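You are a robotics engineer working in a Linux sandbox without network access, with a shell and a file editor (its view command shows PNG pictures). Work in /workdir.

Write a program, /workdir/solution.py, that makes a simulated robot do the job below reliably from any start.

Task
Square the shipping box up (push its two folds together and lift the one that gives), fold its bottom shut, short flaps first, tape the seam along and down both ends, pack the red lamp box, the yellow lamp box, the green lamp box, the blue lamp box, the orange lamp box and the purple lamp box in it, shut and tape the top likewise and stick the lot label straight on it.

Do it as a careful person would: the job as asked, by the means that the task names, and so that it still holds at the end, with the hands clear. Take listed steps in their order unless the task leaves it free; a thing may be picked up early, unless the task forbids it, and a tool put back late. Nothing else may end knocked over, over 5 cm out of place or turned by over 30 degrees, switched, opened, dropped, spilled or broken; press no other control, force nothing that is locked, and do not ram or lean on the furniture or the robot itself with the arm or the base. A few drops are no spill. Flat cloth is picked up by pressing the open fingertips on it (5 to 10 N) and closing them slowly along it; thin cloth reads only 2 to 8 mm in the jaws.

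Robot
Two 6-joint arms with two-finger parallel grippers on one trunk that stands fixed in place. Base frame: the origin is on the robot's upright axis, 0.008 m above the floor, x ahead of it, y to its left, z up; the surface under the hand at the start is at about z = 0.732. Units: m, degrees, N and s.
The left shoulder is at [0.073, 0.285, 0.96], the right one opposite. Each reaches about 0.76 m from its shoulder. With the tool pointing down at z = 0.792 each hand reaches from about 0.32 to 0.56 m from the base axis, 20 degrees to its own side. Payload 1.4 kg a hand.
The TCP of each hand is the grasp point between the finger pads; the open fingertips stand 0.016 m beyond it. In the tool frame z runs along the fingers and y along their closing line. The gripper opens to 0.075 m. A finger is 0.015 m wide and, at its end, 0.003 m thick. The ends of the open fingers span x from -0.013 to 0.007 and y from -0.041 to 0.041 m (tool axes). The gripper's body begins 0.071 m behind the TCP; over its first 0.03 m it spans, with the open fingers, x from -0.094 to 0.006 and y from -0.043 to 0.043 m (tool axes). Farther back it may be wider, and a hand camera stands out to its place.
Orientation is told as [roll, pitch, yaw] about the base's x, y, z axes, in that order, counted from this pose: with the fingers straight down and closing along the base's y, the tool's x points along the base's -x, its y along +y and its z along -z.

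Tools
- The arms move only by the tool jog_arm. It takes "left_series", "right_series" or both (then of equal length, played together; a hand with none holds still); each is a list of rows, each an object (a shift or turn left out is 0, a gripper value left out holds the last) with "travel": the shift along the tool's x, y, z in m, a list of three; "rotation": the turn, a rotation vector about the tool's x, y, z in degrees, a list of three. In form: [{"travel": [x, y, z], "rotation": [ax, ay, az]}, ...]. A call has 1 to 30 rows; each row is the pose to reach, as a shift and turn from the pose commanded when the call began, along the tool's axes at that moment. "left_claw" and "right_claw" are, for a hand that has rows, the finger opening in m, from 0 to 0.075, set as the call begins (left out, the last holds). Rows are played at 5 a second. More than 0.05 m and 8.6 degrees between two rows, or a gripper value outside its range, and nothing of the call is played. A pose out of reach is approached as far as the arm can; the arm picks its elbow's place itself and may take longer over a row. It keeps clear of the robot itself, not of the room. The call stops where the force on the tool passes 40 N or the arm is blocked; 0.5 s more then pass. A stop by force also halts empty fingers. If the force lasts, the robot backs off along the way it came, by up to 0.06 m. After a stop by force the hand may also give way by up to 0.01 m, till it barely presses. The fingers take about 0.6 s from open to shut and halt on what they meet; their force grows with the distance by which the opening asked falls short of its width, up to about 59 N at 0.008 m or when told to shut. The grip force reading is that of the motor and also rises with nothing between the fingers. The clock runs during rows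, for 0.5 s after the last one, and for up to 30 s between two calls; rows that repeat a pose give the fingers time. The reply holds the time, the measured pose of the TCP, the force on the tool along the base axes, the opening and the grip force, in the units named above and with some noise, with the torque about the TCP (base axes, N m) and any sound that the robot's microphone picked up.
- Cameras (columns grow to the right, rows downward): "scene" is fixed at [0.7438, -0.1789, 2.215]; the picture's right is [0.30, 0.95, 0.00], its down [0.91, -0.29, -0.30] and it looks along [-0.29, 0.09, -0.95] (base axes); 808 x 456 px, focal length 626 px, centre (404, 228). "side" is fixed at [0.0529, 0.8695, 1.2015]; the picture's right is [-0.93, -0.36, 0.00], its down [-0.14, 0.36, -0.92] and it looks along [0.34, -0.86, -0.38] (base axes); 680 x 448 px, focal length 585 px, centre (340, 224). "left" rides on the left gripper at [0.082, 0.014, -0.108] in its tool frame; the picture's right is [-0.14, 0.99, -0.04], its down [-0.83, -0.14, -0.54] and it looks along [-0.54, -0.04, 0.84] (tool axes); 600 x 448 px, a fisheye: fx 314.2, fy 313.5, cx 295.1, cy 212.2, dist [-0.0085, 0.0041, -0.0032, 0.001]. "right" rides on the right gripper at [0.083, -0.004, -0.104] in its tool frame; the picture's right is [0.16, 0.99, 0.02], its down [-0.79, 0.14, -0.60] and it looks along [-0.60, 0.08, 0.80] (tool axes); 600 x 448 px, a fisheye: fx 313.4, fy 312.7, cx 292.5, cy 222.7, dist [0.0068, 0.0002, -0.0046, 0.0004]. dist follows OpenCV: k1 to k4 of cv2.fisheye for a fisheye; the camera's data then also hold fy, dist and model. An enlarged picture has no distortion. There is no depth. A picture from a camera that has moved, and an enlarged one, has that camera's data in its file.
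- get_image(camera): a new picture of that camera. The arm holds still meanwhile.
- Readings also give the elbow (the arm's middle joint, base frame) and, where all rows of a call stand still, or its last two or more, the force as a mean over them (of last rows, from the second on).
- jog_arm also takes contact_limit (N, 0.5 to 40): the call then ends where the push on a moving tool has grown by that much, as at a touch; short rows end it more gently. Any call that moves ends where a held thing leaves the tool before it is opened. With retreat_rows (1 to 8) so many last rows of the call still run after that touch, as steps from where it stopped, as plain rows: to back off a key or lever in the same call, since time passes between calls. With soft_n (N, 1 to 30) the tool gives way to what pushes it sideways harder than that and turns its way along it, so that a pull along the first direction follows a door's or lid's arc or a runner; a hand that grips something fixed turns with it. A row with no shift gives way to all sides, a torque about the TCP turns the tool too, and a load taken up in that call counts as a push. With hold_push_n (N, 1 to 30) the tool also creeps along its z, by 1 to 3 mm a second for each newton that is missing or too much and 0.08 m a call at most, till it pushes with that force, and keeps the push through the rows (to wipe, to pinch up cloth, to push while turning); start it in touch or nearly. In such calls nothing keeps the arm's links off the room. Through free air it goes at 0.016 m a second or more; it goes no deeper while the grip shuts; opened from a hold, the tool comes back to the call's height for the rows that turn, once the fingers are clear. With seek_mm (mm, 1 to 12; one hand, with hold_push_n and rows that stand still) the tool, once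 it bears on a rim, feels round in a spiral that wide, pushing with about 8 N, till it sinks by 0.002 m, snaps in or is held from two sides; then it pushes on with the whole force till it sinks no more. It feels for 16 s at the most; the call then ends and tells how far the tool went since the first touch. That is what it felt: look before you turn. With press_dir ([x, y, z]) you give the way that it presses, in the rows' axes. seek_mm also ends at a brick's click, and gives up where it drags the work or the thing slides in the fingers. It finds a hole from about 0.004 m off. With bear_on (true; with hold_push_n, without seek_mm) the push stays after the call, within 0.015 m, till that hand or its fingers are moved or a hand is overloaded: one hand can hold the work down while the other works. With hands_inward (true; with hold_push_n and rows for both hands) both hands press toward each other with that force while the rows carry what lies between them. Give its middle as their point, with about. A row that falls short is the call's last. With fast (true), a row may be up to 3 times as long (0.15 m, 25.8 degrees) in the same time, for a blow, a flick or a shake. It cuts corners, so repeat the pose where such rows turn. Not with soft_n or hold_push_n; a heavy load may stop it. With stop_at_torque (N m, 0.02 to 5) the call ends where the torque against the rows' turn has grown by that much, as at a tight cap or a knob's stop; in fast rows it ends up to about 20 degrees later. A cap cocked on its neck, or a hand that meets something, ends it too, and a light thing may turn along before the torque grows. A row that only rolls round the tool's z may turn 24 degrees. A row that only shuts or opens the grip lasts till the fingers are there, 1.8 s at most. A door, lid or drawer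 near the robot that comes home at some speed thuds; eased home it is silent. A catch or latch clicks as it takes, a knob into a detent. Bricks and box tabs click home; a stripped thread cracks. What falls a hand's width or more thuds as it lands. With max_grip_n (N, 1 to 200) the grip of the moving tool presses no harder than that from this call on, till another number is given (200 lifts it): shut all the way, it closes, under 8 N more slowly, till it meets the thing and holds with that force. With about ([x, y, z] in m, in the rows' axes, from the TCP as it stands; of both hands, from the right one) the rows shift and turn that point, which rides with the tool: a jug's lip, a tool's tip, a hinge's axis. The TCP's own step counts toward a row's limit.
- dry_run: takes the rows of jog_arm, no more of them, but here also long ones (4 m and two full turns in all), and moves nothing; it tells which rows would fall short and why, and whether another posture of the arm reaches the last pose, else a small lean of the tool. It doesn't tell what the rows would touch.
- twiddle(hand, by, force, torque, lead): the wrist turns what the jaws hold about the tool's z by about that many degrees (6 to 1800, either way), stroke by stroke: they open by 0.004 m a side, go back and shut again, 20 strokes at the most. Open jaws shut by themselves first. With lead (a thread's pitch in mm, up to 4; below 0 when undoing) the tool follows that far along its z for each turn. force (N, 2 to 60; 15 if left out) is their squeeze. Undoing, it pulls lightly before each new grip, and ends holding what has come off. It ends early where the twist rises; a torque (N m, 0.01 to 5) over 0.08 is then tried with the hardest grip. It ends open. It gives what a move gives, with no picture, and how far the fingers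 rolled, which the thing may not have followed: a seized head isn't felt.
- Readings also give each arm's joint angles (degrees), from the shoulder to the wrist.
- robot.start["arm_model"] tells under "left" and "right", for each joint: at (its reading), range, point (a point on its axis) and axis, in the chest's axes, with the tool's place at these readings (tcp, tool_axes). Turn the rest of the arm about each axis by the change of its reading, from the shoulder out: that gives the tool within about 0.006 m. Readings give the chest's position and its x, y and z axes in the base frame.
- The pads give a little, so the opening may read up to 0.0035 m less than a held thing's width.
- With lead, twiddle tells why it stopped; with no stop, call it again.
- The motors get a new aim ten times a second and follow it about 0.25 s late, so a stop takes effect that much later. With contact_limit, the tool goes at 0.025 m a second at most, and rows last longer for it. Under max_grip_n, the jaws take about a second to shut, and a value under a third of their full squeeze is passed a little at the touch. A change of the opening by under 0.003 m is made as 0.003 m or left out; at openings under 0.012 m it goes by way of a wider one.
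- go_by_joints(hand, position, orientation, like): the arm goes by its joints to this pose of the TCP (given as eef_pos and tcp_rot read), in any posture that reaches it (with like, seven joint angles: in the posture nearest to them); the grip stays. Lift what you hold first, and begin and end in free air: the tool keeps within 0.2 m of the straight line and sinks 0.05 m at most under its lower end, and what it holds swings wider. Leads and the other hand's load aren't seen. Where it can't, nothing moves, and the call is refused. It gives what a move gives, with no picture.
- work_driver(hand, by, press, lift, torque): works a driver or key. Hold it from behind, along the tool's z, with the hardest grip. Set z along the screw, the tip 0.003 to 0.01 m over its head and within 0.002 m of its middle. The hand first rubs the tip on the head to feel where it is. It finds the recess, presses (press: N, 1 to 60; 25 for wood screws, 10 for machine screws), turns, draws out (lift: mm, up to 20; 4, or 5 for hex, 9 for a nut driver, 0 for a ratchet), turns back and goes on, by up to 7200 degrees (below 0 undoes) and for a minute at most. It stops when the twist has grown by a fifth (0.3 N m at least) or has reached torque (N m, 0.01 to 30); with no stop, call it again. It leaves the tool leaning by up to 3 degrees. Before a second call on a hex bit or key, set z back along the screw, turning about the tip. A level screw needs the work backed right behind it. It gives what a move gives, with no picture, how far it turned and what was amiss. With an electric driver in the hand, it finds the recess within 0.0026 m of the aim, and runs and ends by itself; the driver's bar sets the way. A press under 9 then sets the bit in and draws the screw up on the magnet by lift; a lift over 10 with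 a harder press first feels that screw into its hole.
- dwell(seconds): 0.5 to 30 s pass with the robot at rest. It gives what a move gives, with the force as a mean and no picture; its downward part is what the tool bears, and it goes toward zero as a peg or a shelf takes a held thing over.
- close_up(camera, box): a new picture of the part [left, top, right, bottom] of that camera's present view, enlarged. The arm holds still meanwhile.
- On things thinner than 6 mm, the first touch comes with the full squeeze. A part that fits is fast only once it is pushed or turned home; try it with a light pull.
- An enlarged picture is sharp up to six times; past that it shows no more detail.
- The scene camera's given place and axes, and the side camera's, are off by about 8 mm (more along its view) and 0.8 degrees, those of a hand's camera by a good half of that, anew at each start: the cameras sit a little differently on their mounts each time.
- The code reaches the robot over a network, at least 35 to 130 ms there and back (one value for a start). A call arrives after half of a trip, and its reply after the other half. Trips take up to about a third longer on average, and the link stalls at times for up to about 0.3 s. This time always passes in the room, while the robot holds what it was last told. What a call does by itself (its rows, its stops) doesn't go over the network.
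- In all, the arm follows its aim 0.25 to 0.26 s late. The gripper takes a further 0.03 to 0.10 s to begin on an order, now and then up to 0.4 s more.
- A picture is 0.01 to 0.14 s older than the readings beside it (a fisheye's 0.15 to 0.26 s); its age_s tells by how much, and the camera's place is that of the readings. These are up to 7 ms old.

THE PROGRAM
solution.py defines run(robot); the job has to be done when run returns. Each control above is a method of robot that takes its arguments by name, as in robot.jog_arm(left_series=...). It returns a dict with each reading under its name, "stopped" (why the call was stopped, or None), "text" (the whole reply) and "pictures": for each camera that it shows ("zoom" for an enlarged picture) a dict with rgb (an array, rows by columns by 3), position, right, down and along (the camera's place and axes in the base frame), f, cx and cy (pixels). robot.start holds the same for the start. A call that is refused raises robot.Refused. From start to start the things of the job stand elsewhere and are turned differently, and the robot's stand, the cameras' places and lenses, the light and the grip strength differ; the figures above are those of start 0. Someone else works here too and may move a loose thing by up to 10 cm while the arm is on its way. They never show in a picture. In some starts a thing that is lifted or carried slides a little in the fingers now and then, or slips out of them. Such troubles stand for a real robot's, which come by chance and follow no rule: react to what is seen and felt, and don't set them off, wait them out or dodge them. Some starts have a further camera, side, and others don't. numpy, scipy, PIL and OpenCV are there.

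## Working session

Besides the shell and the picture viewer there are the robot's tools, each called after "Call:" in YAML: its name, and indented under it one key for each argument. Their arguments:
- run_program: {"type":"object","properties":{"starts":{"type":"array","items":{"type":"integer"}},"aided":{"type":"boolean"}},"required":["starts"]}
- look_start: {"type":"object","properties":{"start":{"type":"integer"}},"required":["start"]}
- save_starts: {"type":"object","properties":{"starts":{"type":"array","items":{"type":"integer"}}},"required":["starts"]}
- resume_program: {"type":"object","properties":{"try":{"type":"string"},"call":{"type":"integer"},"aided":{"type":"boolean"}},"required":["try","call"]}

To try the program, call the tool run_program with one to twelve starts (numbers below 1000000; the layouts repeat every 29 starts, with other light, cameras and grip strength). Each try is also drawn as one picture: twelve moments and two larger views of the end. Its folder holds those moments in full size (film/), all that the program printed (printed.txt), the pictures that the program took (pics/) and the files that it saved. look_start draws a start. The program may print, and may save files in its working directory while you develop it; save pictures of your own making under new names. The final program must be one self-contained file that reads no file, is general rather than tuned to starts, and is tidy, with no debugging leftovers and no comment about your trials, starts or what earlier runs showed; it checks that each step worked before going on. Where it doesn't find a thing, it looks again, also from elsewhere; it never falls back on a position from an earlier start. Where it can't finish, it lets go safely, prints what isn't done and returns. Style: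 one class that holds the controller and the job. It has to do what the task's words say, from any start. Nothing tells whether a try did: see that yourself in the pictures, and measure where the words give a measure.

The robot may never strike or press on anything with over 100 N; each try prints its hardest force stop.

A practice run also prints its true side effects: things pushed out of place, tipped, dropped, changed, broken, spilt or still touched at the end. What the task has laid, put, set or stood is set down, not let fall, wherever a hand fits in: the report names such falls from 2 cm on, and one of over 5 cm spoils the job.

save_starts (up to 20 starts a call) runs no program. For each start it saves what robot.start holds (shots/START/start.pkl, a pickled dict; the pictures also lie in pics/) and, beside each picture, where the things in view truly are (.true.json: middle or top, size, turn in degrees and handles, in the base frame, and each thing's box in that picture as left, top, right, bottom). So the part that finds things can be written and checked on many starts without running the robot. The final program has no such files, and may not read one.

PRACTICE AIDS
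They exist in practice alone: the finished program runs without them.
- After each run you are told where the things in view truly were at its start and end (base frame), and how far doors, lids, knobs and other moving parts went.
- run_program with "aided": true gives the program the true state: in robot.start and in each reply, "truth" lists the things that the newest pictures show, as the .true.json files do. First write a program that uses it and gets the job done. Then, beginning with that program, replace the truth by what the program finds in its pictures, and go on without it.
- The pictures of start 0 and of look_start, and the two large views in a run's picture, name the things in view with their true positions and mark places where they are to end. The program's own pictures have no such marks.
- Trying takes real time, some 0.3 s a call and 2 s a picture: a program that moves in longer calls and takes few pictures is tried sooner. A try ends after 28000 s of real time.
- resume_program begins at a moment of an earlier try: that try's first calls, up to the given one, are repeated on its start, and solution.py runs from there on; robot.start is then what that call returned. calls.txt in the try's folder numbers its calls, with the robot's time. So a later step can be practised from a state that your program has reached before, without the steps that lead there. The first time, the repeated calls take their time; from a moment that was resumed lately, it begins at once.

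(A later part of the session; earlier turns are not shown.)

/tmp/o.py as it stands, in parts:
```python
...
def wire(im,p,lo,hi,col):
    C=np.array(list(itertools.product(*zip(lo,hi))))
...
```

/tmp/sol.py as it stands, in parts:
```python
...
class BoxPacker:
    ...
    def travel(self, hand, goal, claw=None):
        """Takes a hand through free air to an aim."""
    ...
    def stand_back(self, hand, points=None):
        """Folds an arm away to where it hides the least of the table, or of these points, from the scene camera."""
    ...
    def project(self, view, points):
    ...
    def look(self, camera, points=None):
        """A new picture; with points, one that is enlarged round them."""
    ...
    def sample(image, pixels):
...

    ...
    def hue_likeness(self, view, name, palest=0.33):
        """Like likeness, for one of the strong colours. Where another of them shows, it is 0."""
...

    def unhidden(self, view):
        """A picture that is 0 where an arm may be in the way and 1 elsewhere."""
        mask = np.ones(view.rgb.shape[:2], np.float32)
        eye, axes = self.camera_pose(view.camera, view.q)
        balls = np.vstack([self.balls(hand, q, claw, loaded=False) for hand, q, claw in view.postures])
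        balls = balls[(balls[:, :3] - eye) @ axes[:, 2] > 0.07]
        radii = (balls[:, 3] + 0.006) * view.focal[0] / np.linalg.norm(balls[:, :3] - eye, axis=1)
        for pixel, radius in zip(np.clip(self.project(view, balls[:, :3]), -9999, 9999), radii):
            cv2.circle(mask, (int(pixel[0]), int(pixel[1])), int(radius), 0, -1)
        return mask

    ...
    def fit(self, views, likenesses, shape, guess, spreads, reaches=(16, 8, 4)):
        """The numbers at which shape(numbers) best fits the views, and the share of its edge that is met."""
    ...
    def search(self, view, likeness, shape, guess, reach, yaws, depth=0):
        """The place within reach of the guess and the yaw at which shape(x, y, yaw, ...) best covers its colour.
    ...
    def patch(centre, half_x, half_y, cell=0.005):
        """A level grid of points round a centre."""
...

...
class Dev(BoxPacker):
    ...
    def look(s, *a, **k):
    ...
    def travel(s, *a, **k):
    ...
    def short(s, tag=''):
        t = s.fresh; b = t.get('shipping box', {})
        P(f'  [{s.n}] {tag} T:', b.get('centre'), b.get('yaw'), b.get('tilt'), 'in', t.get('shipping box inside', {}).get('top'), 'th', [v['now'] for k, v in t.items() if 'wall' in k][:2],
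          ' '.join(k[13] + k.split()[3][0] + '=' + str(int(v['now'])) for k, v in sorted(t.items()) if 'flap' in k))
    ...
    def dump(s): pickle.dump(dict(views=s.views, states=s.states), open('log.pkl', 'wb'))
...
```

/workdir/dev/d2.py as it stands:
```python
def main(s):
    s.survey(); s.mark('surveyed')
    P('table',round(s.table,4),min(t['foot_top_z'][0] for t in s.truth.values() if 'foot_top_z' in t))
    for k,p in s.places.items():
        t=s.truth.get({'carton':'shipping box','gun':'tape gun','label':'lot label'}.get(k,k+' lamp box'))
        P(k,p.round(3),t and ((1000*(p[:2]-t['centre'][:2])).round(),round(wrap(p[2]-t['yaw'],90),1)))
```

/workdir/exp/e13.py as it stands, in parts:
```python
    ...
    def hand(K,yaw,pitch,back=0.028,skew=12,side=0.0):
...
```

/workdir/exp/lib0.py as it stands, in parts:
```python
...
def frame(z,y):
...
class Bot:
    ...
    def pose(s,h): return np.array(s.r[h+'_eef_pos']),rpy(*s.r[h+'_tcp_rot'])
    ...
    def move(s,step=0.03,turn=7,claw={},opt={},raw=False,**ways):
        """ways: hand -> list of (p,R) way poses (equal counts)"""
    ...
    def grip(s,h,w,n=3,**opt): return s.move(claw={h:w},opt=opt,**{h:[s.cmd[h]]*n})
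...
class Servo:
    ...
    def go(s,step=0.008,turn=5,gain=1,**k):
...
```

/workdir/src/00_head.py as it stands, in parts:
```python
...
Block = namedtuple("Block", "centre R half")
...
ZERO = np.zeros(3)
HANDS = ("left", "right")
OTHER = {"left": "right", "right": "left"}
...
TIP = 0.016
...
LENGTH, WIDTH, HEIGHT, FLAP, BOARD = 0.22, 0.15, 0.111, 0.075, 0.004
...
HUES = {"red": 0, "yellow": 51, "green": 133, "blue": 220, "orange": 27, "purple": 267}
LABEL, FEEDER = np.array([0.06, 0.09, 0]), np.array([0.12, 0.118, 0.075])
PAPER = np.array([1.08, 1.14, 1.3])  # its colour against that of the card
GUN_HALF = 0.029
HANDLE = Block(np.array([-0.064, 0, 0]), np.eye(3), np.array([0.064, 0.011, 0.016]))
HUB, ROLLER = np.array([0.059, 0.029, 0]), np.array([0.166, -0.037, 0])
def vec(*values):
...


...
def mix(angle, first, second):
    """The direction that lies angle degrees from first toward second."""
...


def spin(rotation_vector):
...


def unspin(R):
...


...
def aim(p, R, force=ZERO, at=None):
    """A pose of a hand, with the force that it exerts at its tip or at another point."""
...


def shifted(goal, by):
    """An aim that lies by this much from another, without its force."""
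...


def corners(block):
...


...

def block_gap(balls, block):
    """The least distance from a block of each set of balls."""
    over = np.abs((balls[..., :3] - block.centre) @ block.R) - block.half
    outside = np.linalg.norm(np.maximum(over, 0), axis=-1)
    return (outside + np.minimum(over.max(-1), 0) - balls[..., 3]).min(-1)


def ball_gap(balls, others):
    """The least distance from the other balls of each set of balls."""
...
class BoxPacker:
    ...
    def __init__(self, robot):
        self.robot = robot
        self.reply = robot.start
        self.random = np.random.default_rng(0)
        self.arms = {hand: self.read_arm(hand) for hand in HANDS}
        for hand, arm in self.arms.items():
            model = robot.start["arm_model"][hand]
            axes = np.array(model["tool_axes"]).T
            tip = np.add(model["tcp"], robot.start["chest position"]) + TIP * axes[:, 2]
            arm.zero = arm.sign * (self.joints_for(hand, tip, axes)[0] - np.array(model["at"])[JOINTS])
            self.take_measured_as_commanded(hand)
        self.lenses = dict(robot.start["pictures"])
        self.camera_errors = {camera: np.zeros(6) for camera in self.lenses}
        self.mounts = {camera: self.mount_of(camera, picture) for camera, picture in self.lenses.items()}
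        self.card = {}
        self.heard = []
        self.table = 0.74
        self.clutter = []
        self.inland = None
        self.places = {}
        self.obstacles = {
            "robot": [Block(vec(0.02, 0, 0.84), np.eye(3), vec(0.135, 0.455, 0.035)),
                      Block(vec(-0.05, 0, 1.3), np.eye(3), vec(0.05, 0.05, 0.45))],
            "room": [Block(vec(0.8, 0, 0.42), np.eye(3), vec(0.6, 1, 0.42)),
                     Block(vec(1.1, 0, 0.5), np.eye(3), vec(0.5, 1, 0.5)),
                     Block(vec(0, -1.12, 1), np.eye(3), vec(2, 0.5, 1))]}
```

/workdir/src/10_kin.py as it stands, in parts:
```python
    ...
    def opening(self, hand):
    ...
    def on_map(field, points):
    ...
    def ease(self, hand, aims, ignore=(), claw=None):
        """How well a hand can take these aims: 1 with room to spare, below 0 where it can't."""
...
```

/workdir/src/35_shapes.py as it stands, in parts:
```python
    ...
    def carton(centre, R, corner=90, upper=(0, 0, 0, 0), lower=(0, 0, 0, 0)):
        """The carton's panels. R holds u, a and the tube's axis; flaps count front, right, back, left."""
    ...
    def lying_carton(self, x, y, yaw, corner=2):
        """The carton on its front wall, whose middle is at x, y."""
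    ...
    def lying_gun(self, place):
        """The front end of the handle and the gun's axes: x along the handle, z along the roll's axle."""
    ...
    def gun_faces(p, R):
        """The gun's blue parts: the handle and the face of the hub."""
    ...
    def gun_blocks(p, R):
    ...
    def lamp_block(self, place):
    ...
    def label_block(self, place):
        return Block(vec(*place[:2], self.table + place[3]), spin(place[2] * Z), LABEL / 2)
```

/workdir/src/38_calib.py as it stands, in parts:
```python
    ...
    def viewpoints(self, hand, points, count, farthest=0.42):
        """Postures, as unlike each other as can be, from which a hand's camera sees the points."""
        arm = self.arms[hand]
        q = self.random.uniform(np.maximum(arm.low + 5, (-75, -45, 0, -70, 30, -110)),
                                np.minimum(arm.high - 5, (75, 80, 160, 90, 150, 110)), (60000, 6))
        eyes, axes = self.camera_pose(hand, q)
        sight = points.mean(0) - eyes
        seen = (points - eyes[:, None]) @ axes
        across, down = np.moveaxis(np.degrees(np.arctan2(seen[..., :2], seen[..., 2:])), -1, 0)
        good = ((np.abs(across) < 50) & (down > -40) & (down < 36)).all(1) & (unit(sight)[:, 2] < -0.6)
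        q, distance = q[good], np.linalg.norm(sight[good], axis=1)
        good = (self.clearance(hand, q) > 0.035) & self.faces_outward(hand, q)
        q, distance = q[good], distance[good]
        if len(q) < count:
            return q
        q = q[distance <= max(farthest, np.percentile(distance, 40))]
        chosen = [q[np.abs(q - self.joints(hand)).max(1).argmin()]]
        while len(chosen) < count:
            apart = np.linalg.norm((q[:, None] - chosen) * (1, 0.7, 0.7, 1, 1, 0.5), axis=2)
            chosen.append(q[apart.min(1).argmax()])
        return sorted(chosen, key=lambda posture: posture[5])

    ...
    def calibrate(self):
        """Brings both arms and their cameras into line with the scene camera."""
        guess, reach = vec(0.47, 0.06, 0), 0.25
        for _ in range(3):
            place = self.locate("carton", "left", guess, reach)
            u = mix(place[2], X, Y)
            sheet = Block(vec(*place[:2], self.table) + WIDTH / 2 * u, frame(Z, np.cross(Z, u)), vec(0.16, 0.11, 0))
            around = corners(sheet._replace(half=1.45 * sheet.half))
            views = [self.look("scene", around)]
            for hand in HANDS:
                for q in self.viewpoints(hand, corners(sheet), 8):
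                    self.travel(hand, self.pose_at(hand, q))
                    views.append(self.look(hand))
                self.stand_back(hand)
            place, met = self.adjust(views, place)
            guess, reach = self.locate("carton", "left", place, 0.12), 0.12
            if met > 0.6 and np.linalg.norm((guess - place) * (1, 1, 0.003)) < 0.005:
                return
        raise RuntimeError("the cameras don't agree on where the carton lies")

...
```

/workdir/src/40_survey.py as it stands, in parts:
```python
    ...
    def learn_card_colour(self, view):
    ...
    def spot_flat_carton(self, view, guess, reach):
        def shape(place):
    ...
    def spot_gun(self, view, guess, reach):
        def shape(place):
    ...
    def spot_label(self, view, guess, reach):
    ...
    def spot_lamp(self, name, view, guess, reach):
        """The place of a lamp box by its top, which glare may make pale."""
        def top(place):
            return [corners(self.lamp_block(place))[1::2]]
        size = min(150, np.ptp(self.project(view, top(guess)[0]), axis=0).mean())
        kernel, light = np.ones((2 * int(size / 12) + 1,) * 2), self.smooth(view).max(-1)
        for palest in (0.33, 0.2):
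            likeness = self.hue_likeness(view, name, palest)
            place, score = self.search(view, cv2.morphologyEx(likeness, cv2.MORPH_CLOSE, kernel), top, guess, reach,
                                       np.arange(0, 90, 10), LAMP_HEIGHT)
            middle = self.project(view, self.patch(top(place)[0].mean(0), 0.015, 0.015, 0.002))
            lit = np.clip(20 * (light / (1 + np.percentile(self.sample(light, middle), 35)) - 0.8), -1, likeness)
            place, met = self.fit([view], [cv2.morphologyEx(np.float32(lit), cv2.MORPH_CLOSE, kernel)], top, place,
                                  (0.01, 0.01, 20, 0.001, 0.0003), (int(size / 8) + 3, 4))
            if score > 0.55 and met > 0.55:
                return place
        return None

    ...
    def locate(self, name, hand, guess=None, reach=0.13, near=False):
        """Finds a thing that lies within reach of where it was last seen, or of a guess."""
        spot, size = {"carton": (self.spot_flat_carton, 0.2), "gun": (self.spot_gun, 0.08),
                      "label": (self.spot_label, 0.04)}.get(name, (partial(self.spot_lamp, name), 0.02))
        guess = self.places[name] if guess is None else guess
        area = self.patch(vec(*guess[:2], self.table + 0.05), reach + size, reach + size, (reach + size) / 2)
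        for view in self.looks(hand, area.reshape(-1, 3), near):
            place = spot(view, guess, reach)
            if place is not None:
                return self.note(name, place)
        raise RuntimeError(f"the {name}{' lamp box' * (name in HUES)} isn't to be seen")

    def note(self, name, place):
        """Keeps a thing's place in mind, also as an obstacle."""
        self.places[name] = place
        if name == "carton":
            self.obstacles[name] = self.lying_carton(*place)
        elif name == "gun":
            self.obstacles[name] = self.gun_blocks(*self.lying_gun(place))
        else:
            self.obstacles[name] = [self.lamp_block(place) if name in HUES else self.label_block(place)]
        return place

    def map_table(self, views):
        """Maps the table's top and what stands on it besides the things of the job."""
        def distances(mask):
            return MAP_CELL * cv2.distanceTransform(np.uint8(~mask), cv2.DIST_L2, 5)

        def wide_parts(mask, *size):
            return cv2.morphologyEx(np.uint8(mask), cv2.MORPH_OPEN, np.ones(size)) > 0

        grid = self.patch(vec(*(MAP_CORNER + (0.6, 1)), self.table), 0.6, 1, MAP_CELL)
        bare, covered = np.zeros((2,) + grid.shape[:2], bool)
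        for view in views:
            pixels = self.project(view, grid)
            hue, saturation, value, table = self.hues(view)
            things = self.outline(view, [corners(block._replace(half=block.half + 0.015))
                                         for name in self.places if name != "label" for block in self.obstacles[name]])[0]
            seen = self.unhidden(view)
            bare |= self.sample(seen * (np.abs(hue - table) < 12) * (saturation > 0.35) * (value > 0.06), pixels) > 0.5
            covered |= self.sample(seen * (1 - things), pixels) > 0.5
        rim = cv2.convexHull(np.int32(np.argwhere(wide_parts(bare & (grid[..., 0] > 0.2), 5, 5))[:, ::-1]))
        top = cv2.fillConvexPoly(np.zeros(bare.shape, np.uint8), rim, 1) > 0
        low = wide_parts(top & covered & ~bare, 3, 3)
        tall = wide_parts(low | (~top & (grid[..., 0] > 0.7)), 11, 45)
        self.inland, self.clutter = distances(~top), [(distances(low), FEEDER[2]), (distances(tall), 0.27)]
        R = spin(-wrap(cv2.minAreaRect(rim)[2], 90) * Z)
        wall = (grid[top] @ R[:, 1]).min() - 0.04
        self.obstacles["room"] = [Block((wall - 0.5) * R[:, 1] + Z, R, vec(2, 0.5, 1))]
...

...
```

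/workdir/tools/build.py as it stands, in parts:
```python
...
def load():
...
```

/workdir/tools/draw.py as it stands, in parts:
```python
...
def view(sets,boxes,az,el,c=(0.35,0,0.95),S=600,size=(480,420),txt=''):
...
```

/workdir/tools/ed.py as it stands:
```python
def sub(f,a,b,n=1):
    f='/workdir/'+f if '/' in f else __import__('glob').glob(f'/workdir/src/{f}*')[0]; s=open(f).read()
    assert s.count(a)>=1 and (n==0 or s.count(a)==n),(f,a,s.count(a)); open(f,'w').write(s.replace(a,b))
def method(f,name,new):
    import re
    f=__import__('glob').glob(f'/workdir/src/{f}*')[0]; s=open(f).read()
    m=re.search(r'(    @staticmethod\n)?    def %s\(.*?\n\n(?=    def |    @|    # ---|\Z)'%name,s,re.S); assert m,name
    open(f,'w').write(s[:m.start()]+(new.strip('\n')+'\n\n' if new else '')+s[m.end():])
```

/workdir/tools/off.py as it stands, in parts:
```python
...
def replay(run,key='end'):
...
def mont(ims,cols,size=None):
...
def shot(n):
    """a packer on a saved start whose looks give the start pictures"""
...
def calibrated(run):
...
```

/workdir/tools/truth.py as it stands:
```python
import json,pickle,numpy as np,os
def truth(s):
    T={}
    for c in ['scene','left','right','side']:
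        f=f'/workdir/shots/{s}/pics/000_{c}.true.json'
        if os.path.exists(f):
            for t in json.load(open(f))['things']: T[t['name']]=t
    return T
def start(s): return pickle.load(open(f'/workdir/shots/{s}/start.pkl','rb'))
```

```bash
cd /workdir && cat >> tools/off.py <<'EOF'
def scene(n):
    """a surveyed packer for a saved start, on the kinematic stand-in"""
    b=shot(n); v=b.look('scene'); b.learn_card_colour(v); f=f'/workdir/shots/{n}/scene.pkl'; t=b.truth
    if not os.path.exists(f):
        i=t['shipping box inside']; pl={'carton':vec(*(vec(*i['top'])+.049*mix(i['yaw']+90,X,Y))[:2],i['yaw'])}; A=[];B=[]
        def pair(p,q,z): 
            if p is not None and np.linalg.norm(p[:2]-q[:2])<.045: A.append(b.project(v,vec(*p[:2],z))); B.append(vec(*q[:2],z))
        pair(b.spot_flat_carton(v,pl['carton'],.06),pl['carton'],b.table+.01)
        l=t['lot label']; pl['label']=vec(*l['centre'][:2],l['yaw'],.075); pair(b.spot_label(v,pl['label'],.06),pl['label'],b.table+.075)
        for k in HUES:
            l=t.get(k+' lamp box') or T.truth((n+29)%58).get(k+' lamp box') if n<11 or n>28 else t.get(k+' lamp box')
            if l: pl[k]=vec(*l['centre'][:2],l['yaw'],*l['size'][1:]); pair(b.spot_lamp(k,v,pl[k],.05),pl[k],b.table+pl[k][4])
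        def r(x): b.camera_errors['scene']=x*(.008,.008,.015,.6,.6,.6); return np.r_[(b.project(v,np.array(B))-A).ravel(),x]
        r(least_squares(r,np.zeros(6),loss='soft_l1').x)
        g=b.spot_gun(v,vec(.46,.33,0),.28)
        if n==12: g=replay('076_start12')[0].places['gun']
        if n==23: c,V=calibrated('075_start23'); g=c.spot_gun(V[1],vec(.46,.33,0),.28)
        if g is None: sh=lambda p:b.gun_faces(*b.lying_gun(p)); g=b.search(v,b.hue_likeness(v,'blue'),sh,vec(.46,.33,0),.28,np.arange(-90,90,3))[0]
        pl['gun']=g; pickle.dump((b.camera_errors['scene'],pl),open(f,'wb'))
    b.camera_errors['scene'],pl=pickle.load(open(f,'rb'))
    for k,p in pl.items(): b.note(k,p)
    b.map_table([v]); b.top_view=b.sample(v.rgb,b.project(v,b.patch(vec(.5,0,b.table),.4,.75,.0038)))[::-1,::-1,::-1].copy()
    for h in HANDS: b.stand_back(h)
    return b
def plot(b,blocks,col=(0,0,255),im=None):
    im=b.top_view if im is None else im
    for k in blocks: c=corners(k); cv2.polylines(im,[cv2.convexHull(np.int32(np.c_[.75-c[:,1],.9-c[:,0]]/.0038))],True,col)
    return im
def label(im,t): cv2.putText(im,str(t),(3,im.shape[0]-5),0,.42,(255,255,255)); return im
EOF
cat > /tmp/c12.py <<'EOF'
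from off import *
ims=[]
for n in range(30):
    b=scene(n); g=b.patch(vec(.5,0,b.table),.4,.75,.0038)[::-1,::-1]; im=b.top_view
    im[b.on_map(b.inland,g)==0]//=3; im[b.on_map(b.clutter[0][0],g)==0,2]=255; im[b.on_map(b.clutter[1][0],g)==0,1]=0
    for k in b.places: plot(b,b.obstacles[k],(255,255,255))
    plot(b,b.obstacles['room']); ims.append(label(im,f"{n} {b.places['gun'].round(2)} {len(b.places)}"))
mont(ims,5)
EOF
./py /tmp/c12.py
```

```text
(no output)
```

View /workdir/view/a.png

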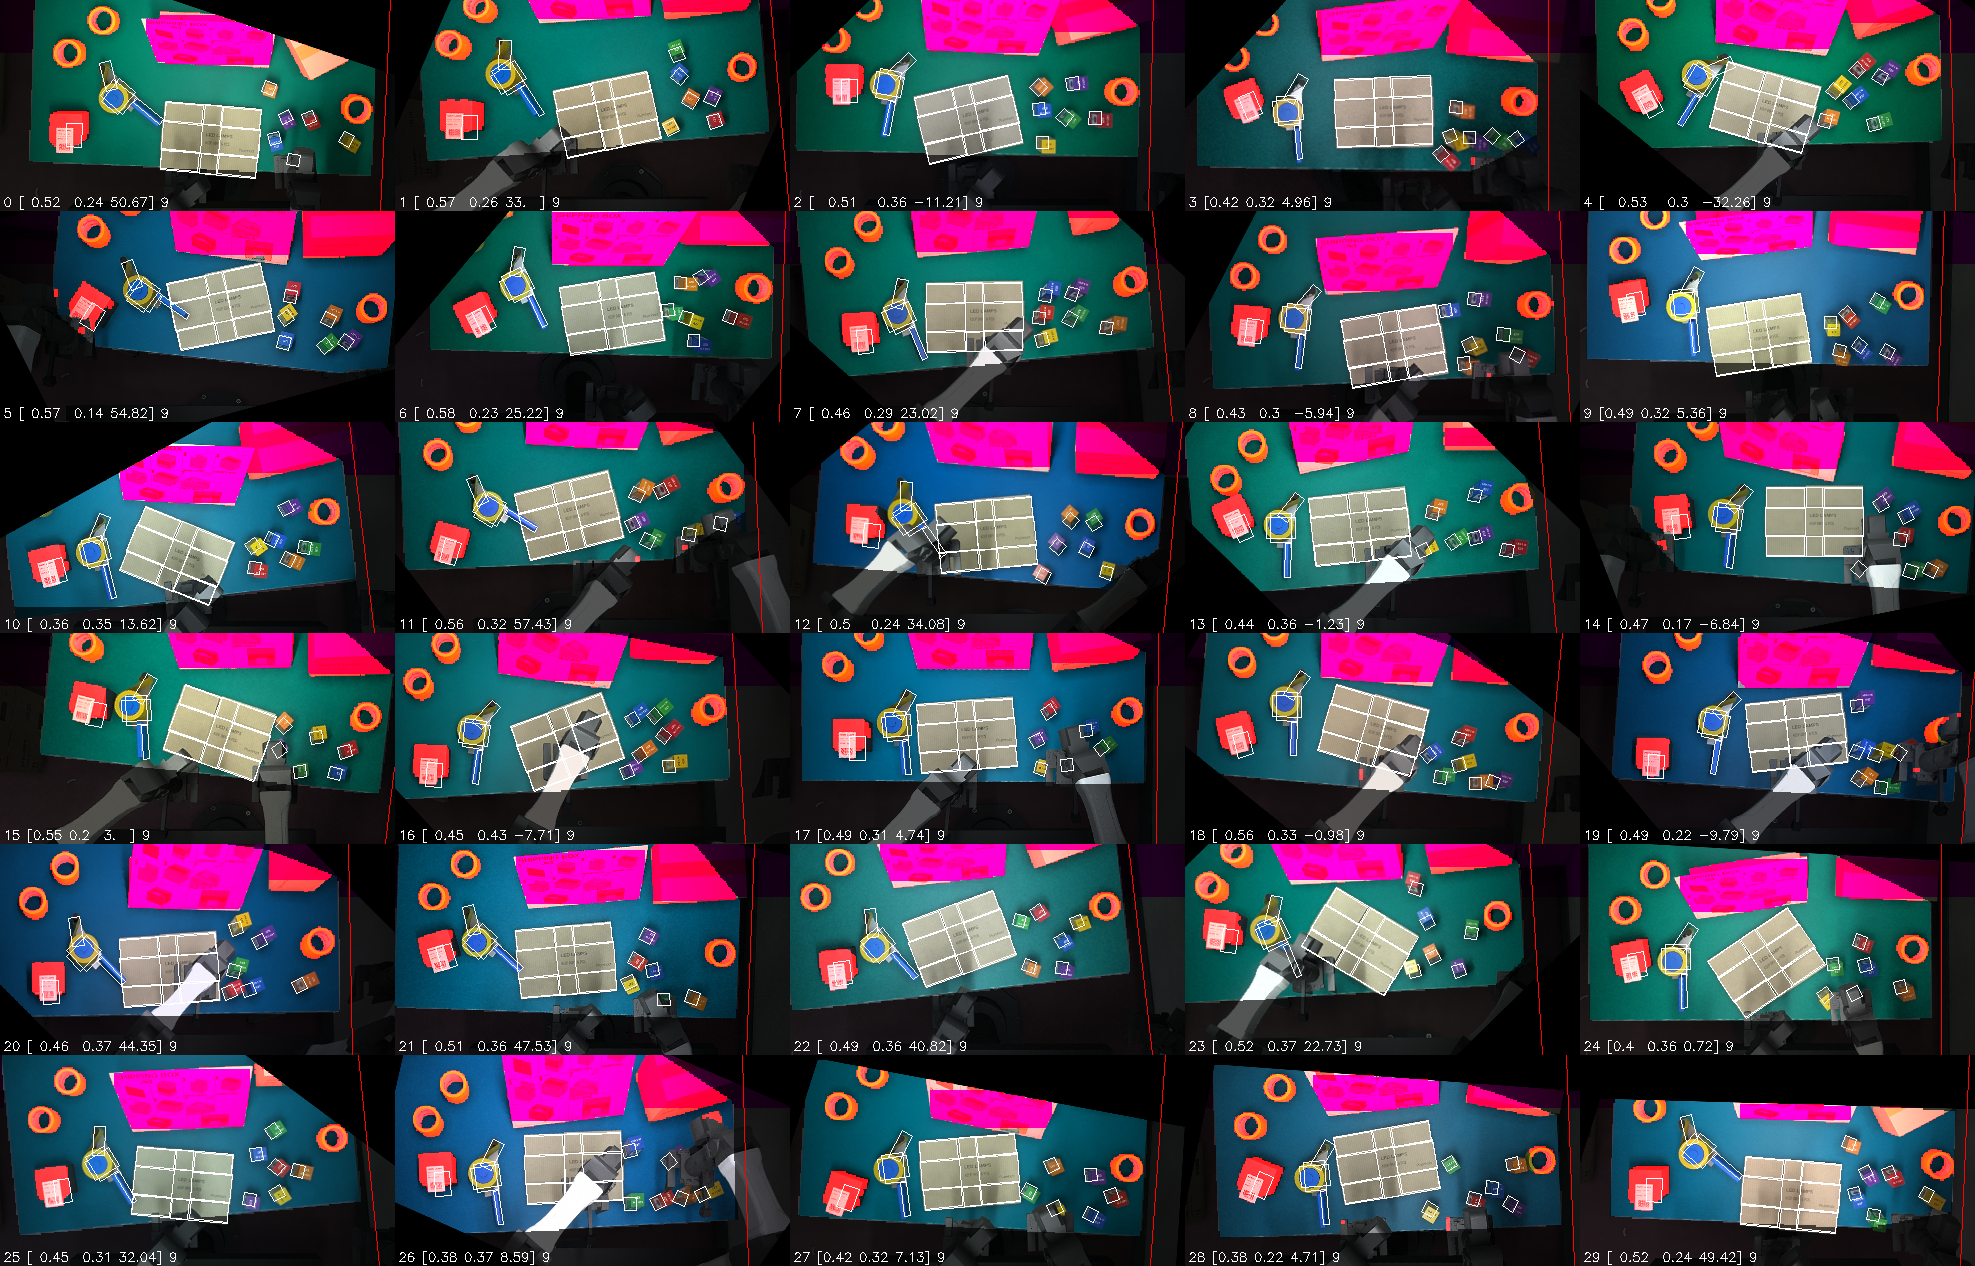

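```bash
cd /workdir && grep -n "COM *=" exp/lib0.py | cut -c1-120; ./py - <<'EOF'
from ed import *
sub('00','def block_gap(','''def wire(blocks):
    """Small balls along the edges of blocks."""
    balls = []
    for block in blocks:
        ticks = [np.linspace(-1, 1, int(half / 0.012) + 2) if half > 0.003 else [0] for half in block.half]
        points = np.array([point for point in itertools.product(*ticks)
                           if sum(abs(t) == 1 or len(line) == 1 for t, line in zip(point, ticks)) > 1])
        balls.append(np.c_[block.centre + points * block.half @ block.R.T, np.full(len(points), 0.002)])
    return np.vstack(balls)


def block_gap(''')
method('10','clearance','''
    def gap(self, balls, ignore=()):
        """How far sets of balls keep from the obstacles."""
        gaps = [block_gap(balls, block) for name, blocks in self.obstacles.items() if name not in ignore
                for block in blocks]
        for field, height in self.clutter:
            above = np.maximum(balls[..., 2] - self.table - height, 0)
            gaps.append((np.hypot(self.on_map(field, balls), above) - balls[..., 3]).min(-1))
        return np.min(gaps, 0)

    def clearance(self, hand, q, ignore=(), claw=None):
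        """How far postures keep from the obstacles, from the arm itself and from the space that the other arm needs."""
        balls = self.balls(hand, q, claw)
        apart = np.linalg.norm(balls[..., :8, None, :3] - balls[..., None, 18::2, :3], axis=-1)
        gaps = [self.gap(balls[..., 2:, :], ignore), (apart - balls[..., :8, 3:] - balls[..., None, 18::2, 3]).min((-1, -2))]
        if "arm" not in ignore:
            gaps.append(ball_gap(balls, self.balls(OTHER[hand], self.arms[OTHER[hand]].commanded)) - 0.02)
        return np.min(gaps, 0)
''')
sub('35','''        return Block(vec(*place[:2], self.table + place[3]), spin(place[2] * Z), LABEL / 2)
''','''        return Block(vec(*place[:2], self.table + place[3]), spin(place[2] * Z), LABEL / 2)

    def feeder_block(self, place):
        R = spin(place[2] * Z)
        return Block(vec(*place[:2], self.table) + R @ (0, 0.039, FEEDER[2] / 2), R, FEEDER / 2)

    def standing_carton(self, place, flaps):
        """The squared carton with these angles of its upper flaps: on its other flaps, or on its shut bottom."""
        blocks = self.carton(vec(*place[:2], self.table + self.rim - HEIGHT / 2), spin(place[2] * Z), place[3], flaps)
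        return [block for i, block in enumerate(blocks) if self.rim > HEIGHT + FLAP / 2 or i % 3 != 2]
''')
sub('00','        self.places = {}\n','        self.places = {}\n        self.rim = None\n        self.gun_hold = None\n')
method('40','note','''
    def note(self, name, place):
        """Keeps a thing's place in mind, also as an obstacle."""
        self.places[name] = place
        if name == "carton":
            self.obstacles[name] = self.lying_carton(*place)
        elif name == "gun":
            self.obstacles[name] = self.gun_blocks(*self.lying_gun(place))
        elif name == "label":
            self.obstacles.update(label=[self.label_block(place)], feeder=[self.feeder_block(place)])
        else:
            self.obstacles[name] = [self.lamp_block(place)]
        return place
''')
sub('40','for name in self.places if name != "label" for block','for name in (*self.places, "feeder") for block')
method('40','spot_flat_carton','''
    def spot_carton(self, view, guess, reach):
        """The place of the lying carton. A guess with a fourth number is of one that has been opened by that angle."""
        def shape(place):
            return [corners(block) for block in self.lying_carton(*place)]
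        flat = len(guess) == 3
        likeness = self.likeness(view, self.card[view.camera], 0.028, 0.4) if flat else self.shaded_card(view)
        place, score = self.search(view, likeness, shape, guess, reach, guess[2] + np.arange(-51, 52, 3))
        place, met = self.fit([view], [likeness], self.flat_faces if flat else shape, place, (0.02, 0.02, 5, 20)[:len(guess)])
        return place if score > 0.4 and met > 0.5 else None
''')
sub('40','self.spot_flat_carton','self.spot_carton')
sub('38','vec(0.47, 0.06, 0), 0.25','vec(0.47, 0.06, -90), 0.25')
sub('30','    def unhidden(self, view):','''    def shaded_card(self, view):
        """Like likeness, for card that may stand in the shade and take on the table's colour."""
        return self.likeness(view, self.card[view.camera], 0.08, 0.1)

    def unhidden(self, view):''')
sub('tools/off.py','spot_flat_carton','spot_carton')
EOF
cat > src/50_gun.py <<'EOF'
    # ------------------------------------------------------------------ taking things up and setting them down

    @staticmethod
    def best(options, score, enough=1):
        """The first option that scores enough, or else the one that scores most."""
        top, top_score = None, -np.inf
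        for option in options:
            value = score(option)
            if value > top_score:
                top, top_score = option, value
            if value >= enough:
                break
        return top

    def take(self, name, hand, grasp_at, claw, force, width):
        """Shuts a hand on a thing, after a last look from close by. grasp_at gives the aim for the thing's place."""
        for _ in range(5):
            grasp = grasp_at(self.places[name])
            self.travel(hand, shifted(grasp, 0.08 * Z), claw)
            grasp = grasp_at(self.locate(name, hand, near=True))
            above, now = shifted(grasp, 0.08 * Z), self.pose(hand)
            if np.linalg.norm(above.p - now.p) > 0.02 or np.linalg.norm(unspin(above.R @ now.R.T)) > 12:
                continue
            self.move({hand: [shifted(grasp, 0.05 * Z), grasp]})
            self.grip(hand, 0, force)
            if abs(self.opening(hand) - width) < 0.007:
                return grasp
            self.grip(hand, claw)
            self.move({hand: [above]})
        raise RuntimeError(f"the {hand} hand gets no hold of the {name}{' lamp box' * (name in HUES)}")

    def bear(self, name, hand, centre, weight):
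        """From now on the thing moves with the hand."""
        p, R = self.pose(hand)[:2]
        balls = wire(self.obstacles.pop(name))
        balls[:, :3] = (balls[:, :3] - p) @ R
        self.arms[hand].load = SimpleNamespace(name=name, balls=balls, centre=(centre - p) @ R, weight=weight)

    def set_down(self, hand, goal, place, claw):
        """Lowers what a hand bears till it stands, and lets go."""
        arm = self.arms[hand]
        self.move({hand: [shifted(goal, 0.012 * Z)]})
        self.move({hand: [goal]}, 0.004)
        self.note(arm.load.name, place)
        arm.load = None
        self.move({hand: [shifted(goal, -0.002 * Z)]})
        self.grip(hand, claw)

    def gun_aim(self, p, R, hold=None, force=ZERO):
        """The aim that gives the gun this pose, pressing with its roller."""
        hold = hold or self.gun_hold
        return aim(p + R @ hold.p, R @ hold.R, force, p + R @ ROLLER)

    @staticmethod
    def gun_holds(for_taping):
        """Poses of the hand on the handle, in the gun's frame. For taping, its camera is on the roller's side."""
        axes = [spin(-lean * Y) @ frame(-Z, -Y if for_taping else Y) for lean in ((32,) if for_taping else (22, 34, 46, 58))]
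        return [aim(vec(-0.0265, 0, -0.004) + TIP * R[:, 2], R) for R in axes]

    def gun_ease(self, place, hold):
        grasp = self.gun_aim(*self.lying_gun(place), hold)
        return self.ease("left", [grasp, shifted(grasp, 0.08 * Z)], ("gun", "table", "arm"), 0.05)

    def take_gun(self, hold):
        self.gun_hold = hold
        grasp = self.take("gun", "left", lambda place: self.gun_aim(*self.lying_gun(place)), 0.05, 200, 0.021)
        p, R = self.lying_gun(self.places["gun"])
        self.bear("gun", "left", p + R @ GUN_CENTRE, GUN_WEIGHT)
        self.move({"left": [shifted(grasp, 0.04 * Z)]})

    def lay_gun(self, place):
        goal = self.gun_aim(*self.lying_gun(place))
        self.travel("left", shifted(goal, 0.04 * Z))
        self.set_down("left", goal, place, 0.05)
        self.move({"left": [shifted(goal, 0.08 * Z)]})

    def shift_gun(self, place):
        self.take_gun(self.best(self.gun_holds(False),
                                lambda hold: min(self.gun_ease(end, hold) for end in (self.places["gun"], place))))
        self.lay_gun(place)

    def parking_place(self):
        """A place beside the work where the gun lies so that it can be taken for taping."""
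        def free(place):
            p, R = self.lying_gun(place)
            balls = wire(self.gun_blocks(p, R))
            footing = self.on_map(self.inland, p + vec(ZERO, HUB, ROLLER) @ R.T) - (0.01, 0.06, 0.02)
            return min(1, footing.min() / 0.01, self.gap(balls, ("gun", "table")) / 0.012 - 1) + 4 * min(0.3, balls[:, 1].min())

        def score(place):
            plain = max(min(self.gun_ease(place, hold), start) for hold, start in holds)
            return min(plain, self.gun_ease(place, self.gun_holds(True)[0])) + free(place)

        holds = [(hold, self.gun_ease(self.places["gun"], hold)) for hold in self.gun_holds(False)]
        base = self.arms["left"].base
        places = [vec(*(base + radius * mix(azimuth, X, Y))[:2], azimuth + turn) for radius in np.arange(0.32, 0.59, 0.025)
                  for azimuth in range(-12, 50, 4) for turn in (70, -70, 85, -85, 100, -100)]
        return self.best(sorted(places, key=free, reverse=True)[:150], score, 3.15)

EOF
./py - <<'EOF'
from ed import *
sub('00','GUN_HALF = 0.029','GUN_HALF, GUN_WEIGHT, GUN_CENTRE = 0.029, 4, np.array([0.06, 0.012, 0])')
EOF
cat > /tmp/c12.py <<'EOF'
from off import *
ims=[]
for n in range(30):
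    b=scene(n); p=b.parking_place(); plot(b,b.gun_blocks(*b.lying_gun(p)))
    e1=max(min(b.gun_ease(x,h) for x in (p,b.places['gun'])) for h in b.gun_holds(False)); e2=b.gun_ease(p,b.gun_holds(True)[0])
    ims.append(label(b.top_view[:,:250].copy(),f"{n} {e1:.1f} {e2:.1f} ymin {wire(b.gun_blocks(*b.lying_gun(p)))[:,1].min():.2f}"))
mont(ims,8,(225,190))
EOF
time ./py /tmp/c12.py
```

```text
160:ROLL=V(0.166,-0.030,0); COM=V(0.05,0.01,0)
real	1m9.370s
user	1m8.895s
sys	0m0.356s
```

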